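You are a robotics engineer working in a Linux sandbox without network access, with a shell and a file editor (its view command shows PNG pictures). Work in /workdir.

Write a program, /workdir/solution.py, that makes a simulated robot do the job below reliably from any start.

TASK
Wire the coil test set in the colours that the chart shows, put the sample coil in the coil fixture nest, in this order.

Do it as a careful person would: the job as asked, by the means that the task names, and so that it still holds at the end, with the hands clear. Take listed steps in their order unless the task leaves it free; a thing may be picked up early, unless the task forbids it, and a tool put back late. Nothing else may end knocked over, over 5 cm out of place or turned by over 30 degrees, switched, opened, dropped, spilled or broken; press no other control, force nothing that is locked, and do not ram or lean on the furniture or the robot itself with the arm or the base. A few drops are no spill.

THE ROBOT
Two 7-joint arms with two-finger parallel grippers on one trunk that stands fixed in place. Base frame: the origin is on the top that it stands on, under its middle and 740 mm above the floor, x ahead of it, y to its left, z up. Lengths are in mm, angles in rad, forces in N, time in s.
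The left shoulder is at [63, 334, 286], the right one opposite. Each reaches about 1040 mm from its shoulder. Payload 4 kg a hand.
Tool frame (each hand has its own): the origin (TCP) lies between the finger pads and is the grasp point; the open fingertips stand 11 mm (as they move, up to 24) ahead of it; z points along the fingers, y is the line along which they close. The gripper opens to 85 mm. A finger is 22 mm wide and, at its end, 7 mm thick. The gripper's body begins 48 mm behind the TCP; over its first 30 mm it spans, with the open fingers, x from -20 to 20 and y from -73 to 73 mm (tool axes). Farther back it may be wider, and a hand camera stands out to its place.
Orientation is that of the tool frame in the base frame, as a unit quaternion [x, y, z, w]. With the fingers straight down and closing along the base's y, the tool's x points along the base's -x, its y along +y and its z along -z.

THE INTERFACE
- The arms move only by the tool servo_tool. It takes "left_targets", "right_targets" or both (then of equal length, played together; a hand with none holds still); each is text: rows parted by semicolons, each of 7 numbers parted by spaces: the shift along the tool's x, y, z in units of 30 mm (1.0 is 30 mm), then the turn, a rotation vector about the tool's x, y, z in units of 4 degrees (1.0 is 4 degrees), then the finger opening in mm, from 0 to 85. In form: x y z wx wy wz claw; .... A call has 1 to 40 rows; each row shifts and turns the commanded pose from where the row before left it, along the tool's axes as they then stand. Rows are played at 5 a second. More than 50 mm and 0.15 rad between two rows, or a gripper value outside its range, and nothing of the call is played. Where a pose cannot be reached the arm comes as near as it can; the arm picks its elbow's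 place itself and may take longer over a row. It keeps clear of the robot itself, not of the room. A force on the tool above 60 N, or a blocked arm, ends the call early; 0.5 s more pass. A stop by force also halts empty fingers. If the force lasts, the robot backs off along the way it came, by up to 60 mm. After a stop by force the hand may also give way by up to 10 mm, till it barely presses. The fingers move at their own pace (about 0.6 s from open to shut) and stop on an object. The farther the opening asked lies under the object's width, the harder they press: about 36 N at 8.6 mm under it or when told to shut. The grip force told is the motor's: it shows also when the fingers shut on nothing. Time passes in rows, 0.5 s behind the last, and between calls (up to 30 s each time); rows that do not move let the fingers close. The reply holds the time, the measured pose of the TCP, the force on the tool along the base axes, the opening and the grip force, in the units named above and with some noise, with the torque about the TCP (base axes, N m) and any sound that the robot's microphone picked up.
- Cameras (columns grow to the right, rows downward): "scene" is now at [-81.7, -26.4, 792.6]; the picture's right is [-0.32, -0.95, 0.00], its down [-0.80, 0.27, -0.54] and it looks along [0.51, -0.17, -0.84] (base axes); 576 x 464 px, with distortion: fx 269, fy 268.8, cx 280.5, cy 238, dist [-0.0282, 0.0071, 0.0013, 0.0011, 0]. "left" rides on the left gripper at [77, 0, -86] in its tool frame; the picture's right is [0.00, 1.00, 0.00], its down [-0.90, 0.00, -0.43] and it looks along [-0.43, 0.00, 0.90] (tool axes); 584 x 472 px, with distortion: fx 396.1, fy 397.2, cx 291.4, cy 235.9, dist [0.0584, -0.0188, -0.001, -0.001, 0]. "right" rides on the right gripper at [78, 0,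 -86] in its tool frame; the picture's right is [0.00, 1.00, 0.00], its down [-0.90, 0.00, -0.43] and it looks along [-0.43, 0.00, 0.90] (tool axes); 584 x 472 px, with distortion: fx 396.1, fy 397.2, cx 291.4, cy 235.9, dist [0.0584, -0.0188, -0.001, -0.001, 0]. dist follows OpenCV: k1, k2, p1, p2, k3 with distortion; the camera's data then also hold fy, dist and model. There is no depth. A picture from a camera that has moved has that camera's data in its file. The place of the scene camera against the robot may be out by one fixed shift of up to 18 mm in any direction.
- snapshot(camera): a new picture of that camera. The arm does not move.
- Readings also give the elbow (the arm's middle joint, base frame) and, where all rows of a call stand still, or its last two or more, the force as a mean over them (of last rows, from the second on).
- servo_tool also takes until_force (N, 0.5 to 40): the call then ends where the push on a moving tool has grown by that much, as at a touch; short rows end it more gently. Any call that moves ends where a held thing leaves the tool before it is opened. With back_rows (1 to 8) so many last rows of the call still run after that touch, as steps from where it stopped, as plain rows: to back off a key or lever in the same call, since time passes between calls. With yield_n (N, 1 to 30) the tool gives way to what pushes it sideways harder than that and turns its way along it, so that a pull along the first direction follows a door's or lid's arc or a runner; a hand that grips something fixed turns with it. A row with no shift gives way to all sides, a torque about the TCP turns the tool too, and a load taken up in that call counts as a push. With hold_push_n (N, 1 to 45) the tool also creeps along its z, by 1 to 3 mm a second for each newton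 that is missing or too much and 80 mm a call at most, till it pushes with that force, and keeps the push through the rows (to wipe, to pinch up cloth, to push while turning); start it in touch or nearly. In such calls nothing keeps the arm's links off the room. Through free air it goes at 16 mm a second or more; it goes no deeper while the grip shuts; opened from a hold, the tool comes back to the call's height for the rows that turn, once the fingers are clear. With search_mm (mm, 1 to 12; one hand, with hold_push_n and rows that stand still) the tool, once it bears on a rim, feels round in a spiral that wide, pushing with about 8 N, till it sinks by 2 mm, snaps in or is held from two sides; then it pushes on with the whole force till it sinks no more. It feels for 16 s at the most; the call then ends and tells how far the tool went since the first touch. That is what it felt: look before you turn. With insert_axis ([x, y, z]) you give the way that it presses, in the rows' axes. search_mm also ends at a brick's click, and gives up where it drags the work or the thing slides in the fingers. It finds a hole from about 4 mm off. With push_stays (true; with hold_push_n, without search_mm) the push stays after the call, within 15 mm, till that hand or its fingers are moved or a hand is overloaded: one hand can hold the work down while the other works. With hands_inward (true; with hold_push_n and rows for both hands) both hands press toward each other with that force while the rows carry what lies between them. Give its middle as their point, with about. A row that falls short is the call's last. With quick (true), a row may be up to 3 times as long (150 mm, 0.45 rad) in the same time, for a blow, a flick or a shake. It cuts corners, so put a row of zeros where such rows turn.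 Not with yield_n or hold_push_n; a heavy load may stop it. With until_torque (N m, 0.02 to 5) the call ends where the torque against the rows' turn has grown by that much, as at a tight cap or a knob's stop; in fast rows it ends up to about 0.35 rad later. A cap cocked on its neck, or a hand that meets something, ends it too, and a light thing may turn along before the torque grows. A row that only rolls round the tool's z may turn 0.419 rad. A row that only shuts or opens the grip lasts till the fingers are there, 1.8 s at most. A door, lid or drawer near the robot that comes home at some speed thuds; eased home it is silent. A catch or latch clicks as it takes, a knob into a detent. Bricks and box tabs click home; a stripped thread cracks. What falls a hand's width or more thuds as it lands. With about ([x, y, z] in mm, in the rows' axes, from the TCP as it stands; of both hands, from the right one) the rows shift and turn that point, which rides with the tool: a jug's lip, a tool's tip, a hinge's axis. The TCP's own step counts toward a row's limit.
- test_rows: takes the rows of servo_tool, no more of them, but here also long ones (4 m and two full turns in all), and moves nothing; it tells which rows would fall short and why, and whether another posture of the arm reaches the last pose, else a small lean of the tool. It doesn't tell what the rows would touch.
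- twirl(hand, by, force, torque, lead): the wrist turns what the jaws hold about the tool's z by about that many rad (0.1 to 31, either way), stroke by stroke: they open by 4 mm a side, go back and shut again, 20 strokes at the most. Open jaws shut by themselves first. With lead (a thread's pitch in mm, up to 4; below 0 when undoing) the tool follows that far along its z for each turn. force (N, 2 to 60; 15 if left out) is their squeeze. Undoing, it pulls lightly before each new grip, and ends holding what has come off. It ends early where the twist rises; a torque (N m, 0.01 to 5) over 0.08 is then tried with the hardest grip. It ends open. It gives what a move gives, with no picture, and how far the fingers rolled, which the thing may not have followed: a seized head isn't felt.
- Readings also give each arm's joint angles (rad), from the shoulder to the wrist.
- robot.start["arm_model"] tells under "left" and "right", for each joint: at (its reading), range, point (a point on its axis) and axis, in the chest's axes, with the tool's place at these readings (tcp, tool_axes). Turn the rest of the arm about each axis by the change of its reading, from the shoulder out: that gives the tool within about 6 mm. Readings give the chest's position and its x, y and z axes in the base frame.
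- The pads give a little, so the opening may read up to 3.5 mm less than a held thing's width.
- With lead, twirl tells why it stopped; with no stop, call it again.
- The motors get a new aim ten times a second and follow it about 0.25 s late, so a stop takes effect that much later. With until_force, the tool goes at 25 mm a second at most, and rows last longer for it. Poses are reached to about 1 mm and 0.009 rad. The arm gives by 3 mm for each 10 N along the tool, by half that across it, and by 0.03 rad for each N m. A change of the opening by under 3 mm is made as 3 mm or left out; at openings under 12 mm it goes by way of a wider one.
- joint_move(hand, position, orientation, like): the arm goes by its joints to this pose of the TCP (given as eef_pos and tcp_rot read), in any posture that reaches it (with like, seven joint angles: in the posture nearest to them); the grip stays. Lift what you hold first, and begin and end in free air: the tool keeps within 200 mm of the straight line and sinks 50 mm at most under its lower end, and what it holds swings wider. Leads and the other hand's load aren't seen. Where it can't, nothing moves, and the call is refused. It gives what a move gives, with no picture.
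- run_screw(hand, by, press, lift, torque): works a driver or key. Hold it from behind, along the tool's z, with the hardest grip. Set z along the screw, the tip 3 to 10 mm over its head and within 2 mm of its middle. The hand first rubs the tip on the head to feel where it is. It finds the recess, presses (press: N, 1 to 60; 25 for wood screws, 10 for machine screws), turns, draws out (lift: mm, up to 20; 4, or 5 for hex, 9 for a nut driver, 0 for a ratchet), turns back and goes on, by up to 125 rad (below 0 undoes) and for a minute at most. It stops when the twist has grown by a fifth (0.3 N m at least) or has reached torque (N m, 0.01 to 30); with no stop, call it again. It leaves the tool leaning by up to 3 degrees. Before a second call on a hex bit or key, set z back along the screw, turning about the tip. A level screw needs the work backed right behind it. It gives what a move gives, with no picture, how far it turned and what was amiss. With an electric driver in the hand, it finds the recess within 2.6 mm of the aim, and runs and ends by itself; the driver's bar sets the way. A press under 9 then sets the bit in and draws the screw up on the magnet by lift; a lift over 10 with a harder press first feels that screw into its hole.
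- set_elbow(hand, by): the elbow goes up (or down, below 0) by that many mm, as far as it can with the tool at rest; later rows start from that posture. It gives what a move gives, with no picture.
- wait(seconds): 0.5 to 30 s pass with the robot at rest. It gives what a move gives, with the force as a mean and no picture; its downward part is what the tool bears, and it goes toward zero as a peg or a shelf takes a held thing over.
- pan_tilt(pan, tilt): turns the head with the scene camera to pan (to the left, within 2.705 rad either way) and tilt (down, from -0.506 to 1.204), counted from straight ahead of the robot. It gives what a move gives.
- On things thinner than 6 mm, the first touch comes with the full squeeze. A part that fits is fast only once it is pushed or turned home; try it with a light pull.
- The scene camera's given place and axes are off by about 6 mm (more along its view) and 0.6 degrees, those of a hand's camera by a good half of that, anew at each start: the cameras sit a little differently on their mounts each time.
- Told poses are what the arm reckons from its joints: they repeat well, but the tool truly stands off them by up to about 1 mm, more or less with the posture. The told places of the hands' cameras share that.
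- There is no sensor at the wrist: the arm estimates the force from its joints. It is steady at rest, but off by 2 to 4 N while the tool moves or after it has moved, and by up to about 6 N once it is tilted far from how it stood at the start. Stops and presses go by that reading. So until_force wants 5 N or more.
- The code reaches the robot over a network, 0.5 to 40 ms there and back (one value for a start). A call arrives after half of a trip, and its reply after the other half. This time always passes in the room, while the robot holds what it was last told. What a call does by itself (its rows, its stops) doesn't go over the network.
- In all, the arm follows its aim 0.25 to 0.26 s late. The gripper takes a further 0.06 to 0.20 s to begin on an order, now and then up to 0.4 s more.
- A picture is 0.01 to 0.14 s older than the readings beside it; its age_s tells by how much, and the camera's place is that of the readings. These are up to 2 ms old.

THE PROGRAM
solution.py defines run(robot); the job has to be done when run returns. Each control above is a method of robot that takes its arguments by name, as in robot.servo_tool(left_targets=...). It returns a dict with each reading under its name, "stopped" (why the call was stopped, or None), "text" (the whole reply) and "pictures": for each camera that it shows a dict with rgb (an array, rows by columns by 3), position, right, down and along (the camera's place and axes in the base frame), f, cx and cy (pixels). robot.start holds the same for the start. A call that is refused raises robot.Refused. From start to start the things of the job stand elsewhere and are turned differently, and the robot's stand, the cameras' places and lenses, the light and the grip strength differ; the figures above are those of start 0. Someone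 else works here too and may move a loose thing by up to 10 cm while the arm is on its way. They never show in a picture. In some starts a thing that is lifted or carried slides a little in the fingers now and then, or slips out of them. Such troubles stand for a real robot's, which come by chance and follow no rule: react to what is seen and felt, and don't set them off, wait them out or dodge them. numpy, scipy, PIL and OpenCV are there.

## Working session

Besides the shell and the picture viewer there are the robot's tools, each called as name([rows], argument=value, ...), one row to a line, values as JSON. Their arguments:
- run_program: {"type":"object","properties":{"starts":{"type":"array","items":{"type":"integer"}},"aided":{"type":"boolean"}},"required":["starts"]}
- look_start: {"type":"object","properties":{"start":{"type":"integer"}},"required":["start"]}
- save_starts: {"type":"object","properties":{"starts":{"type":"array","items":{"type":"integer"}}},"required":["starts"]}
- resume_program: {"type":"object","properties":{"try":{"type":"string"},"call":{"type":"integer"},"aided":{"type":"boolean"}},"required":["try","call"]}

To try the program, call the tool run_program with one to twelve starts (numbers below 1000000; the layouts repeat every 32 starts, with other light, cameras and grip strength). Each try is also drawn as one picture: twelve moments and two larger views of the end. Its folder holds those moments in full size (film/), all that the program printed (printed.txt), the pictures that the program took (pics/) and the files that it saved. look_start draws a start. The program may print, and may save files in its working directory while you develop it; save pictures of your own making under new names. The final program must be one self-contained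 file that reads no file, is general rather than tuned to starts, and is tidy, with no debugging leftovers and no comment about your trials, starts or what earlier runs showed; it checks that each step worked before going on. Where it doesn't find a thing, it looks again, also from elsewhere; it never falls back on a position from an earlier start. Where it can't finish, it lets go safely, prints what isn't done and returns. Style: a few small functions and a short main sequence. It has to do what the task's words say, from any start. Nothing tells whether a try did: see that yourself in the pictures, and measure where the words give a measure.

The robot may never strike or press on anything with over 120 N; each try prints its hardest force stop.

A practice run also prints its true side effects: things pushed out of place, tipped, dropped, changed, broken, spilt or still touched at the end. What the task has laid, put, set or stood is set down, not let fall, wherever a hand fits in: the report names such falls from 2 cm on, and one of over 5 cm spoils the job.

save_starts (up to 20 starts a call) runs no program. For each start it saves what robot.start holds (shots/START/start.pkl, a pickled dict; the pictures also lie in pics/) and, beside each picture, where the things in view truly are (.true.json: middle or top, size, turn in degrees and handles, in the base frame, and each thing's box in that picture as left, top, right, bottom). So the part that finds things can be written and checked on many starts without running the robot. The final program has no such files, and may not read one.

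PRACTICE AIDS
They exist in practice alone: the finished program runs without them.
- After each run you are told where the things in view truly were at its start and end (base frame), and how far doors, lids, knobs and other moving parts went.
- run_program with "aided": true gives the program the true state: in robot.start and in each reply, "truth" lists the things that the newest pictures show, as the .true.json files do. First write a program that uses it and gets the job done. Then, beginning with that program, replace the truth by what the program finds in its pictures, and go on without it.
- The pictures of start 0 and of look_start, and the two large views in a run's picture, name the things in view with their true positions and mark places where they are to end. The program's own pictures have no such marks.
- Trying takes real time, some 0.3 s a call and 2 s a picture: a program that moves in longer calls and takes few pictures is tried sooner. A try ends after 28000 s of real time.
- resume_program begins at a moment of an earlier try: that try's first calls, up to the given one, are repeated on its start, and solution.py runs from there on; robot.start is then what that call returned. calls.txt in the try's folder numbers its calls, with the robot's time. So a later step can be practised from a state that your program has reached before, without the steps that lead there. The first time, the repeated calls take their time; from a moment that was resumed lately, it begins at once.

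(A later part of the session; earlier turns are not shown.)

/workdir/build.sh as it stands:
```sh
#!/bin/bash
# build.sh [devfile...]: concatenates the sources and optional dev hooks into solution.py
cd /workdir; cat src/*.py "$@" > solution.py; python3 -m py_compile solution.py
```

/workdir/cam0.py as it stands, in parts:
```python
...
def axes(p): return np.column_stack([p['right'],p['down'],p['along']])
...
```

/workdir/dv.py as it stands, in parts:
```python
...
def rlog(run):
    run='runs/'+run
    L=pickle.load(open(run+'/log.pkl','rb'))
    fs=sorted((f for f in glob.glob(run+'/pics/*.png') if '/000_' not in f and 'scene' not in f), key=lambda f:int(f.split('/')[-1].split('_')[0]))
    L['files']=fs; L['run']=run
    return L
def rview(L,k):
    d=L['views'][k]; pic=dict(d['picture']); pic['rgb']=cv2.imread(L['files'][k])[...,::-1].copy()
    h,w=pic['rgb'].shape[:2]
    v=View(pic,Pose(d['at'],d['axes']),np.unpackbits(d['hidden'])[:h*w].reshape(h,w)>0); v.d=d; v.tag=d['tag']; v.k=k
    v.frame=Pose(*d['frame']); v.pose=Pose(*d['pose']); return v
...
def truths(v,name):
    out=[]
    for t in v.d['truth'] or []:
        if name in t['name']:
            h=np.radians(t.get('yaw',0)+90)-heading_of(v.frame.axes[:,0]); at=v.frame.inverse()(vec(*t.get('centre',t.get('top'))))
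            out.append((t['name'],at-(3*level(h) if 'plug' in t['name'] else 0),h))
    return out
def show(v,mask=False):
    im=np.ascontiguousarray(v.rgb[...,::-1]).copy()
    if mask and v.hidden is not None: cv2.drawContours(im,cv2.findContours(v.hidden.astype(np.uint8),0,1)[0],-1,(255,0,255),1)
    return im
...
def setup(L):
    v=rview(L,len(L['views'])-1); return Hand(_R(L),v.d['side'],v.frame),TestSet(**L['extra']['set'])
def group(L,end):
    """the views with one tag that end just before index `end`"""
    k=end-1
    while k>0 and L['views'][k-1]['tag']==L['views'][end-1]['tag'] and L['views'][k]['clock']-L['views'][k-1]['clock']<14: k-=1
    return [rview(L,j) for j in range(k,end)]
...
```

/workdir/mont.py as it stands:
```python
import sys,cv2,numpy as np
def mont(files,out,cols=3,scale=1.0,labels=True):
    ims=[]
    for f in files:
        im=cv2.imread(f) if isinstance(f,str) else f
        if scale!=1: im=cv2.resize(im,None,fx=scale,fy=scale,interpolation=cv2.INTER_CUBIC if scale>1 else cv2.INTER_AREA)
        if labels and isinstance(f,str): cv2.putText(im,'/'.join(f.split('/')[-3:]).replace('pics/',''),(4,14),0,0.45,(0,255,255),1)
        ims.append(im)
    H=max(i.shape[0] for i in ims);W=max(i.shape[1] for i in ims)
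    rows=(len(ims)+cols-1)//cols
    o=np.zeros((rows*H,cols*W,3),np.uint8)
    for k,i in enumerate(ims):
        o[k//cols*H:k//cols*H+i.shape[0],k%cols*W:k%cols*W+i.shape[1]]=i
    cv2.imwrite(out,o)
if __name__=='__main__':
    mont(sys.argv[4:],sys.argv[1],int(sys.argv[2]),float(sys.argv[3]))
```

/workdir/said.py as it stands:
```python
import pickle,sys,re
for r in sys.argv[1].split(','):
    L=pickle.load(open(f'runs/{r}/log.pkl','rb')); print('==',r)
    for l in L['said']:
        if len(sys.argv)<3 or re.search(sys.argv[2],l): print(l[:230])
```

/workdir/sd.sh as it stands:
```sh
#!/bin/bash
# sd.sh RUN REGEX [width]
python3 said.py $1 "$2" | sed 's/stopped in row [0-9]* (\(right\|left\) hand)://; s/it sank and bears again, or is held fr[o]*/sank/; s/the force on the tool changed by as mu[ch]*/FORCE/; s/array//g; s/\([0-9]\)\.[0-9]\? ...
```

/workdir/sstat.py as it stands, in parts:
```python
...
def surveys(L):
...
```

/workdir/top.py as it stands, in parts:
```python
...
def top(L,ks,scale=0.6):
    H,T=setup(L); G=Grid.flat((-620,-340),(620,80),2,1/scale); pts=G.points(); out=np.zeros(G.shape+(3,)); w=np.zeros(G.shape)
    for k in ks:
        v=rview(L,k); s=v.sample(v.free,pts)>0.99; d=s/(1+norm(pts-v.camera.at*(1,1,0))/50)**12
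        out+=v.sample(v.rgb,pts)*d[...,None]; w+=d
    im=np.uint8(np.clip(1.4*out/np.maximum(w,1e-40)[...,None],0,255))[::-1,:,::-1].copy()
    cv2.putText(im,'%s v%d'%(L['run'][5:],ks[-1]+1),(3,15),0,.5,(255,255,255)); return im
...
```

```bash
cd /workdir; cat top.py tugs.py dv.py mkresume.py; ./sd.sh 018_start68 "coil|lowered|placed|no grip" 220
```

```text
from sstat import *
def top(L,ks,scale=0.6):
    H,T=setup(L); G=Grid.flat((-620,-340),(620,80),2,1/scale); pts=G.points(); out=np.zeros(G.shape+(3,)); w=np.zeros(G.shape)
    for k in ks:
        v=rview(L,k); s=v.sample(v.free,pts)>0.99; d=s/(1+norm(pts-v.camera.at*(1,1,0))/50)**12
        out+=v.sample(v.rgb,pts)*d[...,None]; w+=d
    im=np.uint8(np.clip(1.4*out/np.maximum(w,1e-40)[...,None],0,255))[::-1,:,::-1].copy()
    cv2.putText(im,'%s v%d'%(L['run'][5:],ks[-1]+1),(3,15),0,.5,(255,255,255)); return im
def PX(p,scale=0.6): return (int((p[0]+620)*scale),int((80-p[1])*scale))
def sheet(ims):
    if len(ims)%2: ims.append(ims[0]*0)
    cv2.imwrite('v/a.png',np.vstack([np.hstack(ims[i:i+2]) for i in range(0,len(ims),2)]))
if __name__=='__main__':
    ims=[]
    for spec in sys.argv[1:]:
        run,es=spec.split(':'); L=rlog(run)
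        for a,b,_,_ in surveys(L):
            if str(b) in es.split(','):
                im=top(L,range(a,b)); ims.append(im)
                for l in L['said']:
                    if re.match(r'v(%d|%d) (tug|rake) .*array'%(b,b+2),l):
                        P=[vec(*map(float,x.split(','))) for x in re.findall(r'array\(\[(.*?)\]\)',l)]; cv2.arrowedLine(im,PX(P[0]),PX(P[-1]),(255,0,255),2)
    sheet(ims)
from top import *
ims=[]
for spec in sys.argv[1:]:
    run,e,col,*idx=spec.split(':'); L=rlog(run); H,T=setup(L)
    a,b,loose,used=[s for s in surveys(L) if s[1]==int(e)][0]
    sight=make_out([rview(L,k) for k in range(a,b)],T,used)
    ps=sorted((p for p in sight.loose if p.colour==col),key=lambda p:p.at[0]); plug=ps[int(idx[0]) if idx else 0]
    sock=[k for k,p in open_jobs(T,sight) if p is plug][0]
    R=Relief(T,sight,without=col); track=track_to(sight,col,plug); t0=time.time()
    path=plan_tug(H,R,track,T.seat(sock).at); print(spec,len(track),path and [p.at for p in path[::3]],round(time.time()-t0,1))
    im=top(L,range(a,b)); P=PX
    for p in track[::2]: cv2.circle(im,P(p),1,(255,255,255),-1)
    if path: cv2.arrowedLine(im,P(path[0].at),P(path[-1].at),(255,0,255),2)
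    ims.append(im)
if len(ims)%2: ims.append(ims[0]*0)
cv2.imwrite('v/a.png',np.hstack([np.vstack(ims[0::2]),np.vstack(ims[1::2])]))
import pickle,glob,json,sys,time
from solution import *
from mont import mont
np.set_printoptions(suppress=True,precision=1,linewidth=170)
def rlog(run):
    run='runs/'+run
    L=pickle.load(open(run+'/log.pkl','rb'))
    fs=sorted((f for f in glob.glob(run+'/pics/*.png') if '/000_' not in f and 'scene' not in f), key=lambda f:int(f.split('/')[-1].split('_')[0]))
    L['files']=fs; L['run']=run
    return L
def rview(L,k):
    d=L['views'][k]; pic=dict(d['picture']); pic['rgb']=cv2.imread(L['files'][k])[...,::-1].copy()
    h,w=pic['rgb'].shape[:2]
    v=View(pic,Pose(d['at'],d['axes']),np.unpackbits(d['hidden'])[:h*w].reshape(h,w)>0); v.d=d; v.tag=d['tag']; v.k=k
    v.frame=Pose(*d['frame']); v.pose=Pose(*d['pose']); return v
def views(L,tag=''):
    return [rview(L,k) for k,d in enumerate(L['views']) if d['tag'].startswith(tag)]
def truths(v,name):
    out=[]
    for t in v.d['truth'] or []:
        if name in t['name']:
            h=np.radians(t.get('yaw',0)+90)-heading_of(v.frame.axes[:,0]); at=v.frame.inverse()(vec(*t.get('centre',t.get('top'))))
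            out.append((t['name'],at-(3*level(h) if 'plug' in t['name'] else 0),h))
    return out
def show(v,mask=False):
    im=np.ascontiguousarray(v.rgb[...,::-1]).copy()
    if mask and v.hidden is not None: cv2.drawContours(im,cv2.findContours(v.hidden.astype(np.uint8),0,1)[0],-1,(255,0,255),1)
    return im
PAL={'red':(0,0,255),'yellow':(0,255,255),'green':(0,255,0),'blue':(255,60,0),'black':(255,0,255)}
class _R:
    def __init__(s,L): s.start=L['start']
def setup(L):
    v=rview(L,len(L['views'])-1); return Hand(_R(L),v.d['side'],v.frame),TestSet(**L['extra']['set'])
def group(L,end):
    """the views with one tag that end just before index `end`"""
    k=end-1
    while k>0 and L['views'][k-1]['tag']==L['views'][end-1]['tag'] and L['views'][k]['clock']-L['views'][k-1]['clock']<14: k-=1
    return [rview(L,j) for j in range(k,end)]
def heat(R): return cv2.applyColorMap(np.uint8(np.sqrt(np.clip(R.heights/66,0,1))*255),cv2.COLORMAP_BONE)
def px(p): return np.int32(BENCH.cells(p)[::-1]).T.copy()
"""mkresume.py RUN BODY: writes dev/state.py, which runs BODY with the hand and test set of a logged run"""
from dv import *
import base64
L=rlog(sys.argv[1]); v=rview(L,len(L['views'])-1)
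mount=(v.frame.inverse()@camera_of(v.picture)).inverse()@v.camera
st={k:x for k,x in L['start'].items() if k!='truth'}; st['pictures']={c:{k:(np.asarray(x).tolist()) for k,x in p.items() if k!='rgb'} for c,p in st['pictures'].items()}
blob=base64.b64encode(pickle.dumps(dict(start=st,frame=(v.frame.at,v.frame.axes),mount=(mount.at,mount.axes),side=v.d['side'],set=L['extra']['set']))).decode()
open('dev/state.py','w').write('''

def run(robot):
    import base64
    S = pickle.loads(base64.b64decode("%s"))
    class R:
        start = S['start']
        def __getattr__(self, name): return getattr(robot, name)
    hand = Hand(R(), S['side'], Pose(*S['frame'])); hand.mount = Pose(*S['mount'])
    hand.reading = robot.wait(seconds=0.5); hand.aim = hand.pose
    test_set = TestSet(**S['set']); say("set", test_set)
    try:
        %s
    except Unfinished as reason:
        print("Not done:", reason)
''' % (blob, sys.argv[2].replace(';','\n        ')))
== 018_start68
v18 S red(-443,-186) yel(-401,-60) yel(124,-27) blu(294,-28) blu(-229,-68) gre(-341,-158) red(83,-208) gre(188,-130) bla(309,-65) bla(-209,-23) | in
v26 S yel(-401,-60) blu(-231,-69) blu(293,-28) gre(-287,-158) yel(125,-28) red(83,-208) red(-444,-184) bla(310,-65) bla(-207,-23) | in 8
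v34 S yel(-401,-60) blu(-229,-68) blu(292,-28) yel(124,-28) red(81,-240) bla(310,-65) red(-440,-184) bla(-209,-23) | in 68
v42 S blu(-230,-68) blu(294,-28) yel(124,-36) red(81,-240) red(-442,-184) bla(310,-66) bla(-208,-23) | in 368
v47 S blu(-231,-68) yel(77,-29) blu(294,-28) red(83,-242) red(-441,-184) bla(310,-66) bla(-208,-23) | in 368
v55 S blu(-242,-70) blu(281,-30) red(-441,-184) red(80,-242) bla(-207,-25) bla(310,-66) | in 3568
v65 S red(-441,-186) blu(-239,-71) red(81,-240) bla(310,-65) bla(-207,-25) | in 35689
v73 S red(79,-240) bla(310,-66) red(-442,-184) bla(-209,-23) | in 356789
v79 S red(1,-224) bla(310,-66) bla(-209,-23) | in 1356789
v92 S bla(310,-66) bla(-191,-33) | in 12356789
v95 S bla(310,-66) bla(-194,-31) | in 12356789
v101 S bla(-281,-23) | in 123456789
v104 S bla(-281,-21) | in 123456789
v107 S bla(-259,-10) | in 123456789
v110 S bla(-262,-21) | in 123456789
v113 S bla(-261,-21) | in 123456789
v116 S bla(-174,-144) | in 123456789
v122 S | in 0123456789
v130 coil likeness [(0.74, [367, 105, 0]), (0.21, [369, 129, 62]), (0.75, [367, 105, 0]), (0, [369, 87, 62])]
v130 coil [367 105 0 ] 62.00 ([ 0, 0 , -0], [ 0, 0, -0])
v131 lowered [1 0] [#569 w34 F[1, -2, 2] FORCE ]
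v131 lowered [-0 -0] [#572 w34 F[-2, 0, 0] FORCE ]
v131 lowered [0 0 2] [#575 w34 F[-1, 0, 0] FORCE ]
v133 coil likeness [(0.02, [17, 61 , 0 ]), (-0.21, [82, 71 , 62 ]), (-0.11, [-64, -16 , 0 ]), (-0, [-48, -9 , 62 ])]
v133 placed True None
```

```bash
cd /workdir && python3 said.py 018_start68 "" | tail -22 | cut -c1-260; cat > t.py <<'E'
from dv import *
L=rlog('018_start68')
ims=[]
for k in range(128,min(136,len(L['views']))):
    v=rview(L,k); im=show(v); cv2.putText(im,'%d %s'%(k,v.tag),(3,15),0,.5,(255,255,255)); ims.append(cv2.resize(im,None,fx=.7,fy=.7))
    print(k,v.tag,[(n,a,np.degrees(h).round()) for n,a,h in truths(v,'coil') if 'fixture' not in n][:3])
while len(ims)%3: ims.append(ims[0]*0)
cv2.imwrite('v/a.png',np.vstack([np.hstack(ims[i:i+3]) for i in range(0,len(ims),3)]))
E
python3 t.py
```

```text
v110 rake None
v113 survey loose bla(-261,-21) | in 123456789 | coil [366. 104.   0.] [t1140 #459 w85.3 F[1, -1, 0]  ]
v113 costs {0: inf}
v113 job 0 black[-261.5  -21.5    6.5] h160 r0 s1.47 inf False
v113 shift black 38 [-261.5  -21.5    0. ]
v113 tug [array([-188.2,  -70. ,   24.5]), array([-188.2,  -70. ,   44.5]), array([ -79.3, -187.3,   44.5]), array([ -79.3, -187.3,   32.5])]
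v116 survey loose bla(-174,-144) | in 123456789 | coil [366. 104.   0.] [t1175 #474 w84.7 F[2, -1, 0]  ]
v116 costs {0: 0.6}
v116 job 0 black[-174.  -144.     6.5] h150 r0 s1.59 0.63 False
v118 grasp black[-174.7 -146.2    6.5] h146 r0 s1.62 cost 0.6 z27.2 open26 zaxis[-15  10 -98] held[-3.6  0.  21.7] [t1183 #479 w84.7 F[0, 0, 0]  ]
v118 carried True [-219.2 -134.8   88. ] [t1206 #485 w13.3 F[-1, 0, -1]  ]
v119 search [ 0.8 -7.4  2.3] [-1.0, -6.1, 1.0] [t1212 #487 w13.3 F[2, 0, -1] stopped in row 10 (left hand): it sank and bears again, or is held fro ]
v119 press True 8 [-371.6  -25.5   49.6] [  0.  -20.4   0.7] [t1221 #495 w12.8 F[-1, 20, 0]  heard: snap]
v122 survey loose  | in 0123456789 | coil [369. 104.   0.] [t1244 #506 w85.3 F[3, -1, -1]  ]
v128 gaps [1.0, 0.0, 0.0, 1.0, 0.0, 0.0, 0.0, 0.0, 0.0, 0.0]
v130 coil likeness [(0.74, array([367., 105.,   0.])), (0.21, array([369., 129.,  62.])), (0.75, array([367., 105.,   0.])), (0.2, array([369.,  87.,  62.]))]
v130 coil [367.8 105.7   0. ] 62.00 (array([ 0.3,  0. , -0.9]), array([ 0.3,  0.2, -0.9]))
v131 lowered [1.1 0.9 6.5] [t1370 #569 w34.5 F[1, -2, 2] stopped in row 5 (left hand): the force on the tool changed by as much ]
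v131 lowered [-0.4 -0.3  6.4] [t1374 #572 w34.5 F[-2, 0, 0] stopped in row 4 (left hand): the force on the tool changed by as much ]
v131 lowered [0.3 0.  2.8] [t1378 #575 w34.5 F[-1, 0, 0] stopped in row 5 (left hand): the force on the tool changed by as much ]
v133 coil likeness [(0.02, array([17.7, 61. ,  0. ])), (-0.21, array([82.7, 71. , 62. ])), (-0.11, array([-64.3, -16. ,   0. ])), (-0.2, array([-48.3,  -9. ,  62. ]))]
v133 placed True None
128 coil [('sample coil', array([367.8, 105.1,  21. ]), np.float64(-207.0))]
129 coil [('sample coil', array([367.8, 105.1,  21. ]), np.float64(-207.0))]
130 coil held [('sample coil', array([367.8, 105.1,  21. ]), np.float64(-207.0))]
131 coil placed [('sample coil', array([ 8.9, 56.5, 87. ]), np.float64(-149.0))]
132 coil placed [('sample coil', array([ 8.9, 56.5, 87. ]), np.float64(-149.0))]
133 coil placed [('sample coil', array([ 8.9, 56.5, 87. ]), np.float64(-149.0))]
134 coil placed [('sample coil', array([ 8.9, 56.5, 87. ]), np.float64(-149.0))]
135 coil placed [('sample coil', array([ 8.9, 56.5, 87. ]), np.float64(-149.0))]
```

View /workdir/v/a.png

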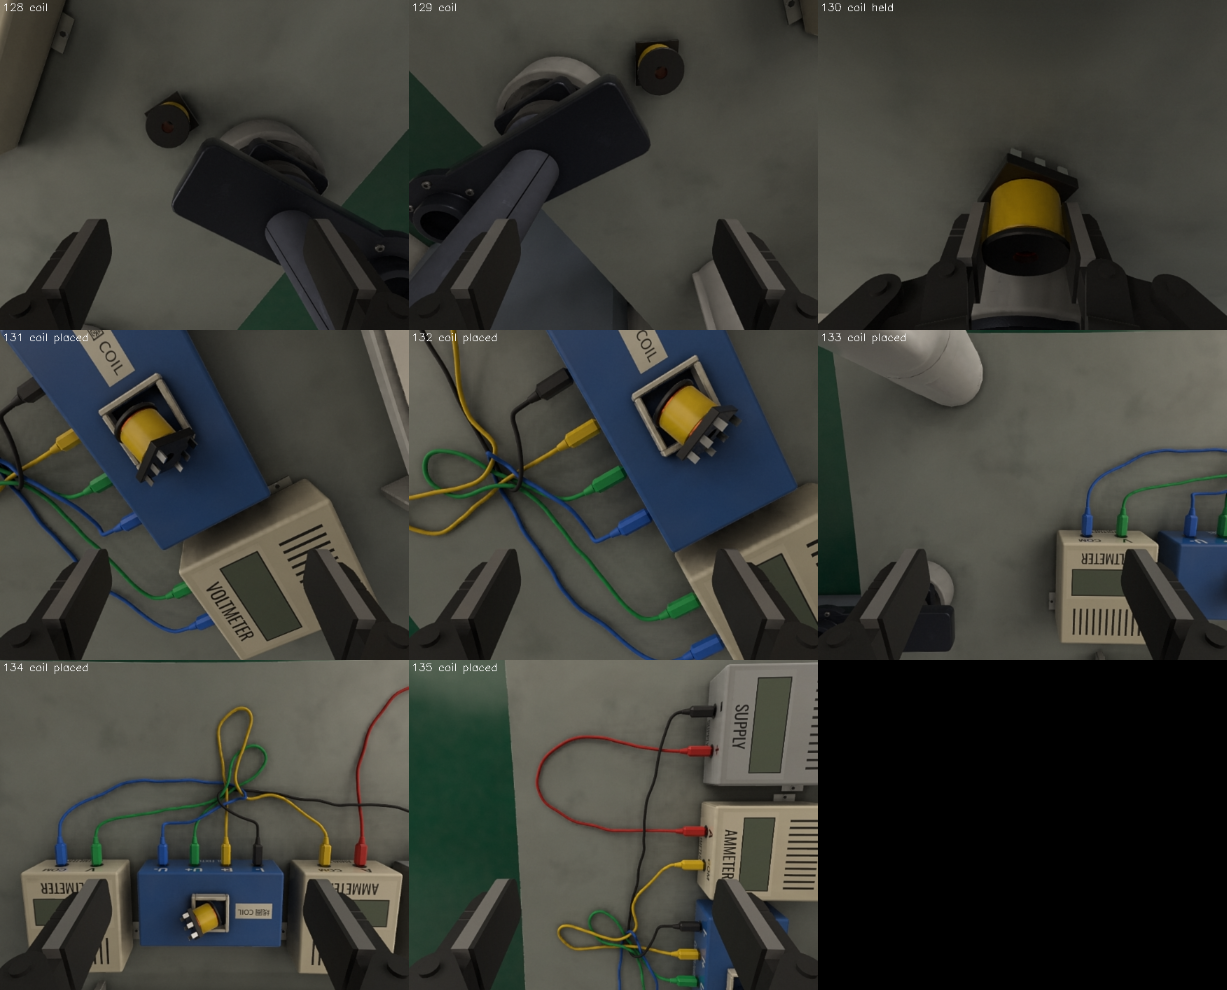

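```bash
cd /workdir && cat > t.py <<'E'
from dv import *
L=rlog('018_start68'); H,T=setup(L)
print(T.nest,T.posts)
for i,(n,kw,r) in enumerate(L['calls']):
    if 557<=i<=581 and isinstance(r,dict):
        H.reading=r; p=H.pose
        rows=kw.get('left_targets','').count(';')+1
        print(i+1,n,rows,{k:v for k,v in kw.items() if 'targets' not in k and k not in('like','position','orientation')},'t',r['clock'],p.at,p.axes[:,2]*100,'w',H.width,'F',H.force,r.get('left_wrist_torque'),r.get('heard'),(r['stopped'] or '')[:40])
E
python3 t.py; ls runs/018_start68 runs/018_start68/film; sed -n 560,580p runs/018_start68/calls.txt | cut -c1-120
```

```text
[-5.3 55.  62. ] [(array([ 406.4, -228.7,    0. ]), 52.0), (array([465.8, 101.2,   0. ]), 70.0)]
558 servo_tool 7 {} t 1335.0 [414.9 118.  188.3] [  6.3  10.6 -99.2] w 85.3 F [-0.5  0.4  1. ] [0.07, 0.37, -0.05] None 
runs/018_start68:
calls.txt
film
film.png
log.pkl
pics
printed.txt
solution.py

runs/018_start68/film:
00_0s.png
01_43s.png
02_86s.png
03_188s.png
04_284s.png
05_414s.png
06_589s.png
07_822s.png
08_1069s.png
09_1321s.png
10_1551s.png
11_1773s.png
560 1382.6 s servo_tool
561 1383.7 s servo_tool
562 1386.3 s servo_tool
563 1386.3 s snapshot
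564 1387.9 s servo_tool
565 1387.9 s snapshot
566 1388.9 s servo_tool
567 1397.1 s joint_move
568 1397.1 s snapshot
569 1399.7 s servo_tool
570 1399.7 s snapshot
571 1406.6 s joint_move
572 1406.6 s snapshot
573 1412.3 s joint_move
574 1412.4 s snapshot
575 1417.9 s joint_move
576 1417.9 s snapshot
577 1425.2 s joint_move
578 1427.2 s servo_tool
579 1439.8 s joint_move
580 1439.9 s snapshotTraceback (most recent call last):
  File "/workdir/t.py", line 6, in <module>
    H.reading=r; p=H.pose
                   ^^^^^^
  File "/workdir/solution.py", line 346, in pose
    told = Pose(vec(*self.read("eef_pos")), Rotation.from_quat(self.read("tcp_rot")).as_matrix())
                     ~~~~~~~~~^^^^^^^^^^^
  File "/workdir/solution.py", line 342, in read
    return self.reading[f"{self.side}_{name}"]
           ~~~~~~~~~~~~^^^^^^^^^^^^^^^^^^^^^^^
KeyError: 'left_eef_pos'
```

```bash
cd /workdir && sed -i "s/if 557<=i<=581 and isinstance(r,dict):/if 557<=i<=581 and isinstance(r,dict) and n!='snapshot':/" t.py && python3 t.py; grep -n "1370\.\|136[0-9]\.\|135[0-9]\.\|137[0-9]\.\|134[0-9]\." runs/018_start68/calls.txt
```

```text
[-5.3 55.  62. ] [(array([ 406.4, -228.7,    0. ]), 52.0), (array([465.8, 101.2,   0. ]), 70.0)]
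558 servo_tool 7 {} t 1335.0 [414.9 118.  188.3] [  6.3  10.6 -99.2] w 85.3 F [-0.5  0.4  1. ] [0.07, 0.37, -0.05] None 
560 joint_move 1 {'hand': 'left'} t 1341.6 [368.  105.8 169.7] [ 34.3   0.1 -93.9] w 85.3 F [-0.3  1.9  1.1] [0.05, 0.15, -0.05] None 
561 servo_tool 4 {} t 1342.9 [368.1 105.7  99.7] [ 34.3   0.1 -93.9] w 85.3 F [1.  0.7 1.1] [0.06, -0.03, 0.13] None 
562 servo_tool 1 {} t 1344.0 [368.1 105.7  99.7] [ 34.3   0.1 -93.9] w 52.5 F [1.3 1.1 2.2] [0.08, -0.03, 0.14] None 
563 servo_tool 4 {} t 1345.4 [367.8 105.4  55.7] [ 34.3  -0.1 -93.9] w 52.5 F [-0.4  1.4  0. ] [0.01, 0.37, 0.02] None 
564 servo_tool 3 {'until_force': 8} t 1346.9 [367.7 105.7  40.2] [ 34.3  -0.1 -93.9] w 52.5 F [0.9 1.5 2.2] [0.07, 0.0, 0.16] None 
565 servo_tool 1 {} t 1348.5 [367.6 105.7  40.2] [ 34.3  -0.1 -93.9] w 34.8 F [0.8 1.2 2.5] [0.05, 0.08, 0.17] None 
567 servo_tool 17 {'until_force': 12} t 1367.8 [ -4.3  55.8 124.2] [ 30.8  16.3 -93.7] w 34.5 F [4.9 1.  3. ] [-0.02, 0.12, 0.09] None 
568 servo_tool 3 {'until_force': 8} t 1369.1 [ -7.1  55.8 116.3] [ 30.2  16.4 -93.9] w 34.5 F [-0.8  0.7  6.3] [0.13, 0.44, 0.07] None 
569 servo_tool 11 {'until_force': 6} t 1370.7 [ -4.2  55.9 108.5] [ 30.2  16.3 -93.9] w 34.5 F [-0.7  1.9  1.6] [0.29, 0.18, -0.18] None stopped in row 5 (left hand): the force 
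570 servo_tool 3 {} t 1371.8 [ -5.1  56.2 108.4] [ 30.2  16.5 -93.9] w 34.5 F [0.1 0.6 0.4] [-0.01, 0.11, -0.05] None 
571 servo_tool 3 {'until_force': 8} t 1373.0 [ -6.   54.6 112.4] [ 28.2  18.8 -94.1] w 34.5 F [ 0.1  1.1 -0.7] [-0.01, 0.3, -0.01] None 
572 servo_tool 9 {'until_force': 6} t 1374.3 [ -5.8  54.7 108.4] [ 28.2  18.8 -94.1] w 34.5 F [1.6 0.5 0.1] [0.06, -0.11, 0.12] None stopped in row 4 (left hand): the force 
573 servo_tool 3 {} t 1375.5 [ -6.   54.7 108.7] [ 28.2  18.8 -94.1] w 34.5 F [1.6 0.5 0. ] [0.06, -0.13, 0.1] None 
574 servo_tool 4 {'until_force': 8} t 1376.8 [ -5.8  54.9 113.2] [ 31.9  13.2 -93.8] w 34.5 F [ 0.1  1.6 -0.8] [0.16, 0.19, -0.18] None 
575 servo_tool 10 {'until_force': 6} t 1378.4 [ -5.1  55.  104.8] [ 31.9  13.2 -93.8] w 34.5 F [ 1.  -0.2 -0.4] [-0.21, 0.18, 0.06] None stopped in row 5 (left hand): the force 
576 servo_tool 3 {} t 1379.5 [ -5.2  55.1 104.8] [ 31.9  13.2 -93.8] w 34.5 F [ 1.2 -0.3 -0.3] [-0.19, 0.21, 0.04] None 
577 servo_tool 1 {} t 1380.5 [ -5.4  54.6 104.6] [ 31.9  13.2 -93.8] w 51.9 F [ 0.6 -0.5  0.1] [-0.28, 0.24, 0.03] None 
578 servo_tool 8 {} t 1382.6 [-12.2  52.7 181.6] [ 31.8  12.6 -93.9] w 51.9 F [-0.   0.7 -0.4] [-0.07, 0.35, -0.06] None 
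579 servo_tool 1 {} t 1383.7 [-12.2  52.7 181.5] [ 31.8  12.6 -93.9] w 85.3 F [-0.1  0.6 -0.9] [-0.05, 0.33, -0.08] None 
580 servo_tool 10 {} t 1386.3 [ 58.4  69.1 186.1] [ -6.4   3.2 -99.7] w 85.3 F [-1.1  0.4  0. ] [0.19, 0.22, -0.03] None 
582 servo_tool 5 {} t 1387.9 [ 42.  -23.  174.4] [-22.5  12.5 -96.6] w 85.3 F [ 0.2  1.4 -1.5] [0.24, -0.19, 0.21] None 
542:542 1341.6 s joint_move
543:543 1342.9 s servo_tool
544:544 1344.0 s servo_tool
545:545 1345.4 s servo_tool
546:546 1346.9 s servo_tool
547:547 1348.5 s servo_tool
548:548 1348.6 s snapshot
549:549 1367.8 s servo_tool
550:550 1369.1 s servo_tool
551:551 1370.7 s servo_tool
552:552 1371.8 s servo_tool
553:553 1373.0 s servo_tool
554:554 1374.3 s servo_tool
555:555 1375.5 s servo_tool
556:556 1376.8 s servo_tool
557:557 1378.4 s servo_tool
558:558 1379.5 s servo_tool
```

```bash
cd /workdir && python3 mkresume.py 018_start68 "tag('a');hand.claw=SHUT;v=hand.look();print([t for t in LOG['truth'] if 'sample' in t['name']]);s=robot.snapshot(camera='scene')" && ./build.sh dev/log.py dev/state.py dev/run.py
```

```text
(no output)
```

resume_program(try="018_start68", call=549, aided=true)

```text
start 68: the program ran to its end; ended at 1386 s after 3 calls; force stops 0; side effects: kelvin sample is still touched; picture: runs/019_start68/film.png
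truly, at the start (base frame, mm): red lead middle [645.0, 296.0, 2.0]; red plug middle [912.0, 284.0, 7.0], turned -93.0 degrees; red plug middle [379.0, 308.0, 7.0], turned 87.0 degrees; black lead middle [415.0, 161.0, 3.0]; black plug middle [678.0, 124.0, 7.0], turned -95.0 degrees; black plug middle [152.0, 166.0, 7.0], turned 97.0 degrees; yellow lead middle [603.0, 146.0, 3.0]; yellow plug middle [870.0, 158.0, 7.0], turned -88.0 degrees; yellow plug middle [337.0, 127.0, 7.0], turned 94.0 degrees; green lead middle [541.0, 243.0, 2.0]; green plug middle [275.0, 230.0, 7.0], turned 93.0 degrees; blue lead middle [433.0, 150.0, 2.0]; blue plug middle [699.0, 168.0, 7.0], turned -86.0 degrees; blue plug middle [168.0, 128.0, 7.0], turned 94.0 degrees; sample coil middle [98.0, -4.0, 21.0], turned -117.0 degrees; coil fixture nest top [470.0, 45.0, 62.0], turned 180.0 degrees
truly, at the end (base frame, mm): red lead middle [749.0, 253.0, 11.0]; black lead middle [503.0, 220.0, 19.0]; black plug middle [670.0, 255.0, 9.0], turned 83.0 degrees; black plug middle [539.0, 113.0, 30.0], turned -180.0 degrees; yellow lead middle [505.0, 221.0, 14.0]; yellow plug middle [493.0, 113.0, 30.0], turned -180.0 degrees; green lead middle [434.0, 230.0, 15.0]; green plug middle [447.0, 114.0, 30.0], turned 180.0 degrees; green plug middle [305.0, 113.0, 30.0], turned 180.0 degrees; blue lead middle [392.0, 197.0, 13.0]; blue plug middle [401.0, 113.0, 30.0], turned 180.0 degrees; blue plug middle [255.0, 113.0, 30.0], turned 180.0 degrees; sample coil middle [472.0, 45.0, 102.0], turned -89.0 degrees; coil fixture nest top [470.0, 45.0, 62.0], turned 180.0 degrees; wiring chart middle [514.0, -210.0, 203.0], turned -179.0 degrees
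[{'name': 'sample coil', 'centre': [472.0, 45.0, 102.0], 'size': [36.0, 36.0, 42.0], 'yaw': -89.0, 'tilt': 0, 'foot_top_z': [81.0, 124.0]}]
```

```bash
cd /workdir && cat > t.py <<'E'
import pickle,glob,re,collections
from solution import *
mate={0:4,4:0,1:2,2:1,3:5,5:3,6:8,8:6,7:9,9:7}
tot=collections.Counter()
for run in sorted(glob.glob('runs/01[78]_*')):
    L=pickle.load(open(run+'/log.pkl','rb')); ins='';out=[]
    for l in L['said']:
        m=re.search(r'survey .*\| in (\d*)',l)
        if m: ins=m.group(1)
        m=re.match(r'v\d+ job (\d) (\S+).* (True|False)$',l)
        if m: k=int(m.group(1)); second=str(mate[k]) in ins; cur='%d%s%s'%(k,'R' if m.group(3)=='True' else '','?' if m.group(2)=='None' else ''); out.append(cur)
        if re.match(r'v\d+ shift',l): out[-1]+='T' if second else 't'; tot[second]+=1
        if 'not seen' in l: out[-1]+='n'
        if 'no grip' in l: out[-1]+='g'
        if 'carried False' in l: out[-1]+='!'
        if 'laid' in l: out[-1]+='L'
    print(run[5:],' '.join(out)[:170], int(L['views'][-1]['clock']))
print(tot)
E
python3 t.py
```

```text
017_start42 9 7 8 6 5 3 0R 4T 4 1Rt 1?t 1?t 1?t 1?t 1?t 1?t 1?t 1?t 1?t 1?t 1?t 1? 1335
017_start45 9 7T 7 8 6 3 5 0R 4 1R 2 993
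017_start46 9 7T 7 8 6 5 3 0R 4 1Rt 1R 2 1039
017_start48 8 6 9 7 3 5 1R 2 0Rt 0Rt 0Rt 0R 4 1430
017_start50 9 7 8 6 5R 3 1R 2 0R 4 1183
017_start52 8R 6 3 5 9t 9 7 0Rt 4 0T 0 1Rt 2R 1!L 1!L 1T 1gg 2 1399
017_start53 9 7 8 6 3R 5T 5 0R 4T 4 1R 2 1597
017_start54 9 7 8 6 3 5T 5T 5T 5T 1R 2 5T 5T 0Rt 4R 0T 0T 0 5 1311
017_start55 9 7 8 6 3R 5 0R 4 1R 2gg 5 1050
017_start56 9R 7 8 6 3 5 0R 4 1R 2 948
017_start58 9 7 5R 3 8t 8 6 0R 4T 4 1R 2gg 5T 5 1129
017_start66 9 7 5 3 8Rt 0R 4 8R 6T 6 1R 2gg 6gT 6!L 6L 6 1467
018_start59 9R 7 8 6 0R 4 1R! 3R 5?T 5?T 5?T 1Rt 2R 1 5?T 5?T 5?T 5?T 5?T 5?T 5T 5?T 5?T 5? 1556
018_start60 8 6 9 7 5t 3t 5 3 0?t 1?t 0?t 1?t 0?t 1?t 0?t 1?t 0?t 1?t 0?t 1?t 0?t 1?t 0?t 1?t 0?t 1?t 0?t 1?t 0?t 1?t 0?t 1?t 0? 1819
018_start61 9 7 8 6 5 3 1R 2gT 2 0R 4 908
018_start63 9 7T 7 8 6 5R 3T 3 0R 4 1Rt 1R 2 1141
018_start64 9 7 8R 6T 6 3 5 1R 2 2 0Rt 4 0g 1075
018_start65 8 6 3 5 9t 9 7 0R 4T 4 1R 2 1115
018_start68 8 6 3R 5T 5 9 7 1R 2 0Rt 4R 0T 0T 0T 0T 0T 0 1772
018_start74 9 7 8 6 5 3 0R 4 1Rt 2 1gT 1T 1 953
018_start79 8 6 5 3 9Rt 1R 2!L 2 9Rt 9R 7T 7 0Rt 4 0g 1123
018_start82 9 7L 7 8 6 5R!L 1R 2 5R 3 0R 4 988
018_start89 9 7 8 6 3 5 0R 4 1R 2 838
018_start94 8 6 9 7T 7 3 5!L 5T 5 0Rt 0R 4T 4 1?t 1?t 1?t 1?t 1?t 1?t 1?t 1?t 1?t 1?t 1?t 1?t 1? 2374
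Counter({False: 70, True: 48})
```

```bash
cd /workdir
cp -r src src_018 && ./build.sh dev/log.py dev/run.py && cat sstat.py && cat > t.py <<'E'
from top import *
ims=[]
for run in sys.argv[1:]:
    L=rlog(run); a,b,_,_=surveys(L)[0]; im=top(L,range(a,b),1.0); ims.append(im[60:380,140:1000])
cv2.imwrite('v/a.png',np.vstack([np.hstack(ims[i:i+2]) for i in range(0,len(ims),2)]))
E
python3 t.py 018_start59 018_start60 018_start68 018_start94 018_start79 017_start52 017_start54 017_start66
```

```text
from dv import *
import re
def surveys(L):
    for line in L['said']:
        m=re.match(r'v(\d+) survey loose(.*)\| in (\d*)',line)
        if m:
            e=int(m[1]); k=e-1
            prev=[int(re.match(r'v(\d+)',x)[1]) for x in L['said'] if int(re.match(r'v(\d+)',x)[1])<e]
            k=max(prev) if prev else 0
            while L['views'][k]['tag']!='survey' and k<e-1: k+=1
            yield k,e,[(c,float(x),float(y)) for c,x,y in re.findall(r'(\w+)\((-?\d+),(-?\d+)\)',m[2])],[int(c) for c in m[3]]
def true_plugs(L,a,b):
    out=[]
    for d in L['views'][a:b]:
        class V: pass
        v=V(); v.d=d; v.frame=Pose(*d['frame'])
        for n,at,h in truths(v,'plug'):
            if all(n!=m or norm(at-p)>12 for m,p,_ in out): out.append((n,at,h))
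    return out
if __name__=='__main__':
  for run in sys.argv[1:]:
    L=rlog(run); n=0
    for a,b,loose,used in surveys(L):
        tp=[t for t in true_plugs(L,a,b) if -5<t[1][2]<24 or t[1][1]<-45 and t[1][2]>0]; n+=1
        miss=[(t[0][:3],t[1].round().astype(int).tolist()) for t in tp if not any(t[0][:3]==c and np.hypot(x-t[1][0],y-t[1][1])<12 for c,x,y in loose)]
        false=[(c,x,y) for c,x,y in loose if not any(t[0][:3]==c and np.hypot(x-t[1][0],y-t[1][1])<12 for t in tp)]
        if miss or false: print(run[4:],a,b,'miss',miss,'false',false)Traceback (most recent call last):
  File "/workdir/t.py", line 4, in <module>
    L=rlog(run); a,b,_,_=surveys(L)[0]; im=top(L,range(a,b),1.0); ims.append(im[60:380,140:1000])
                         ~~~~~~~~~~^^^
TypeError: 'generator' object is not subscriptable
```

View /workdir/v/a.png

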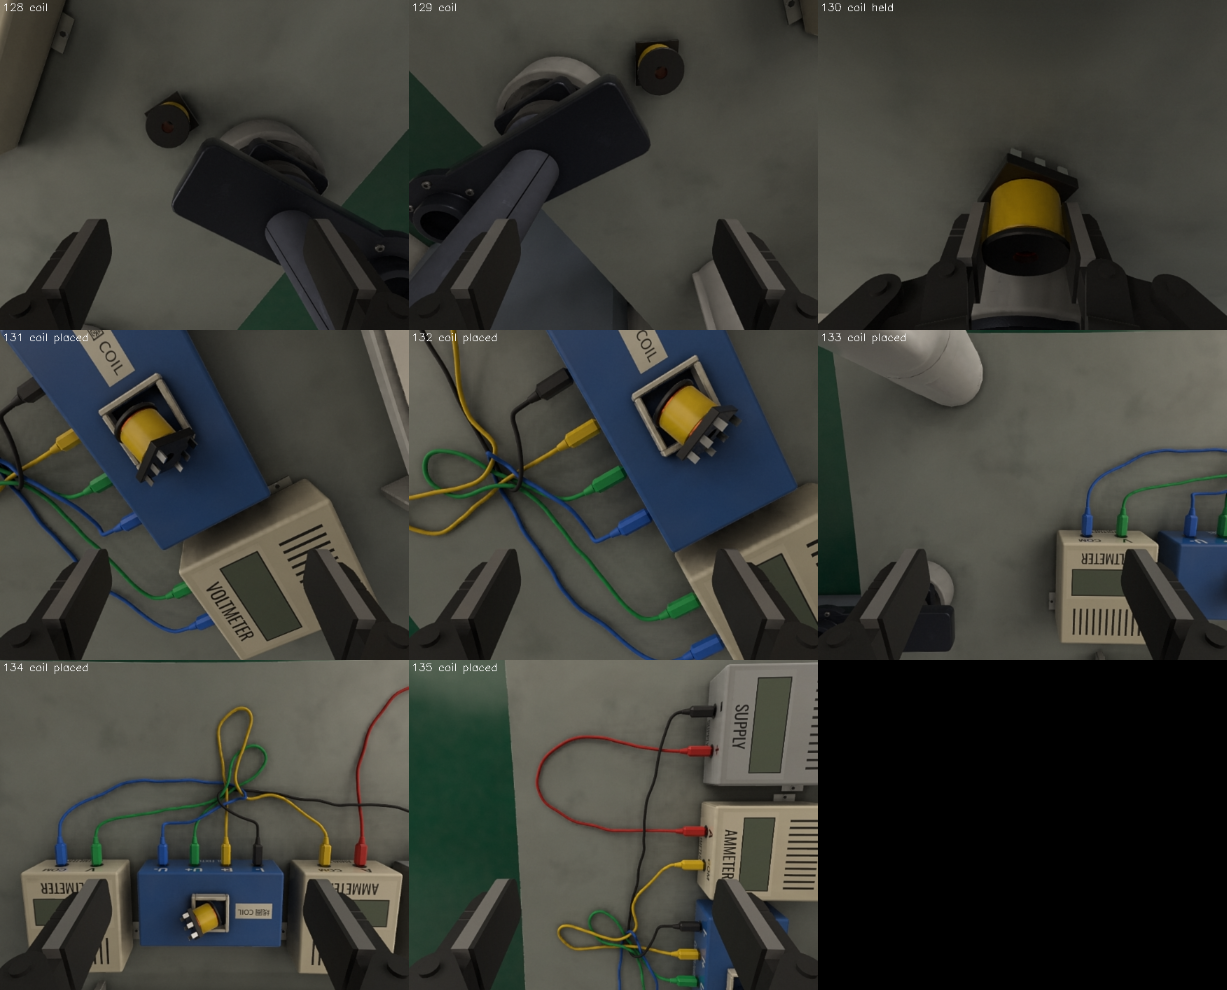

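```bash
cd /workdir && sed -i 's/surveys(L)\[0\]/next(surveys(L))/' t.py && python3 t.py 018_start59 018_start60 018_start68 018_start94 018_start79 017_start52 017_start54 017_start66
```

```text
(no output)
```

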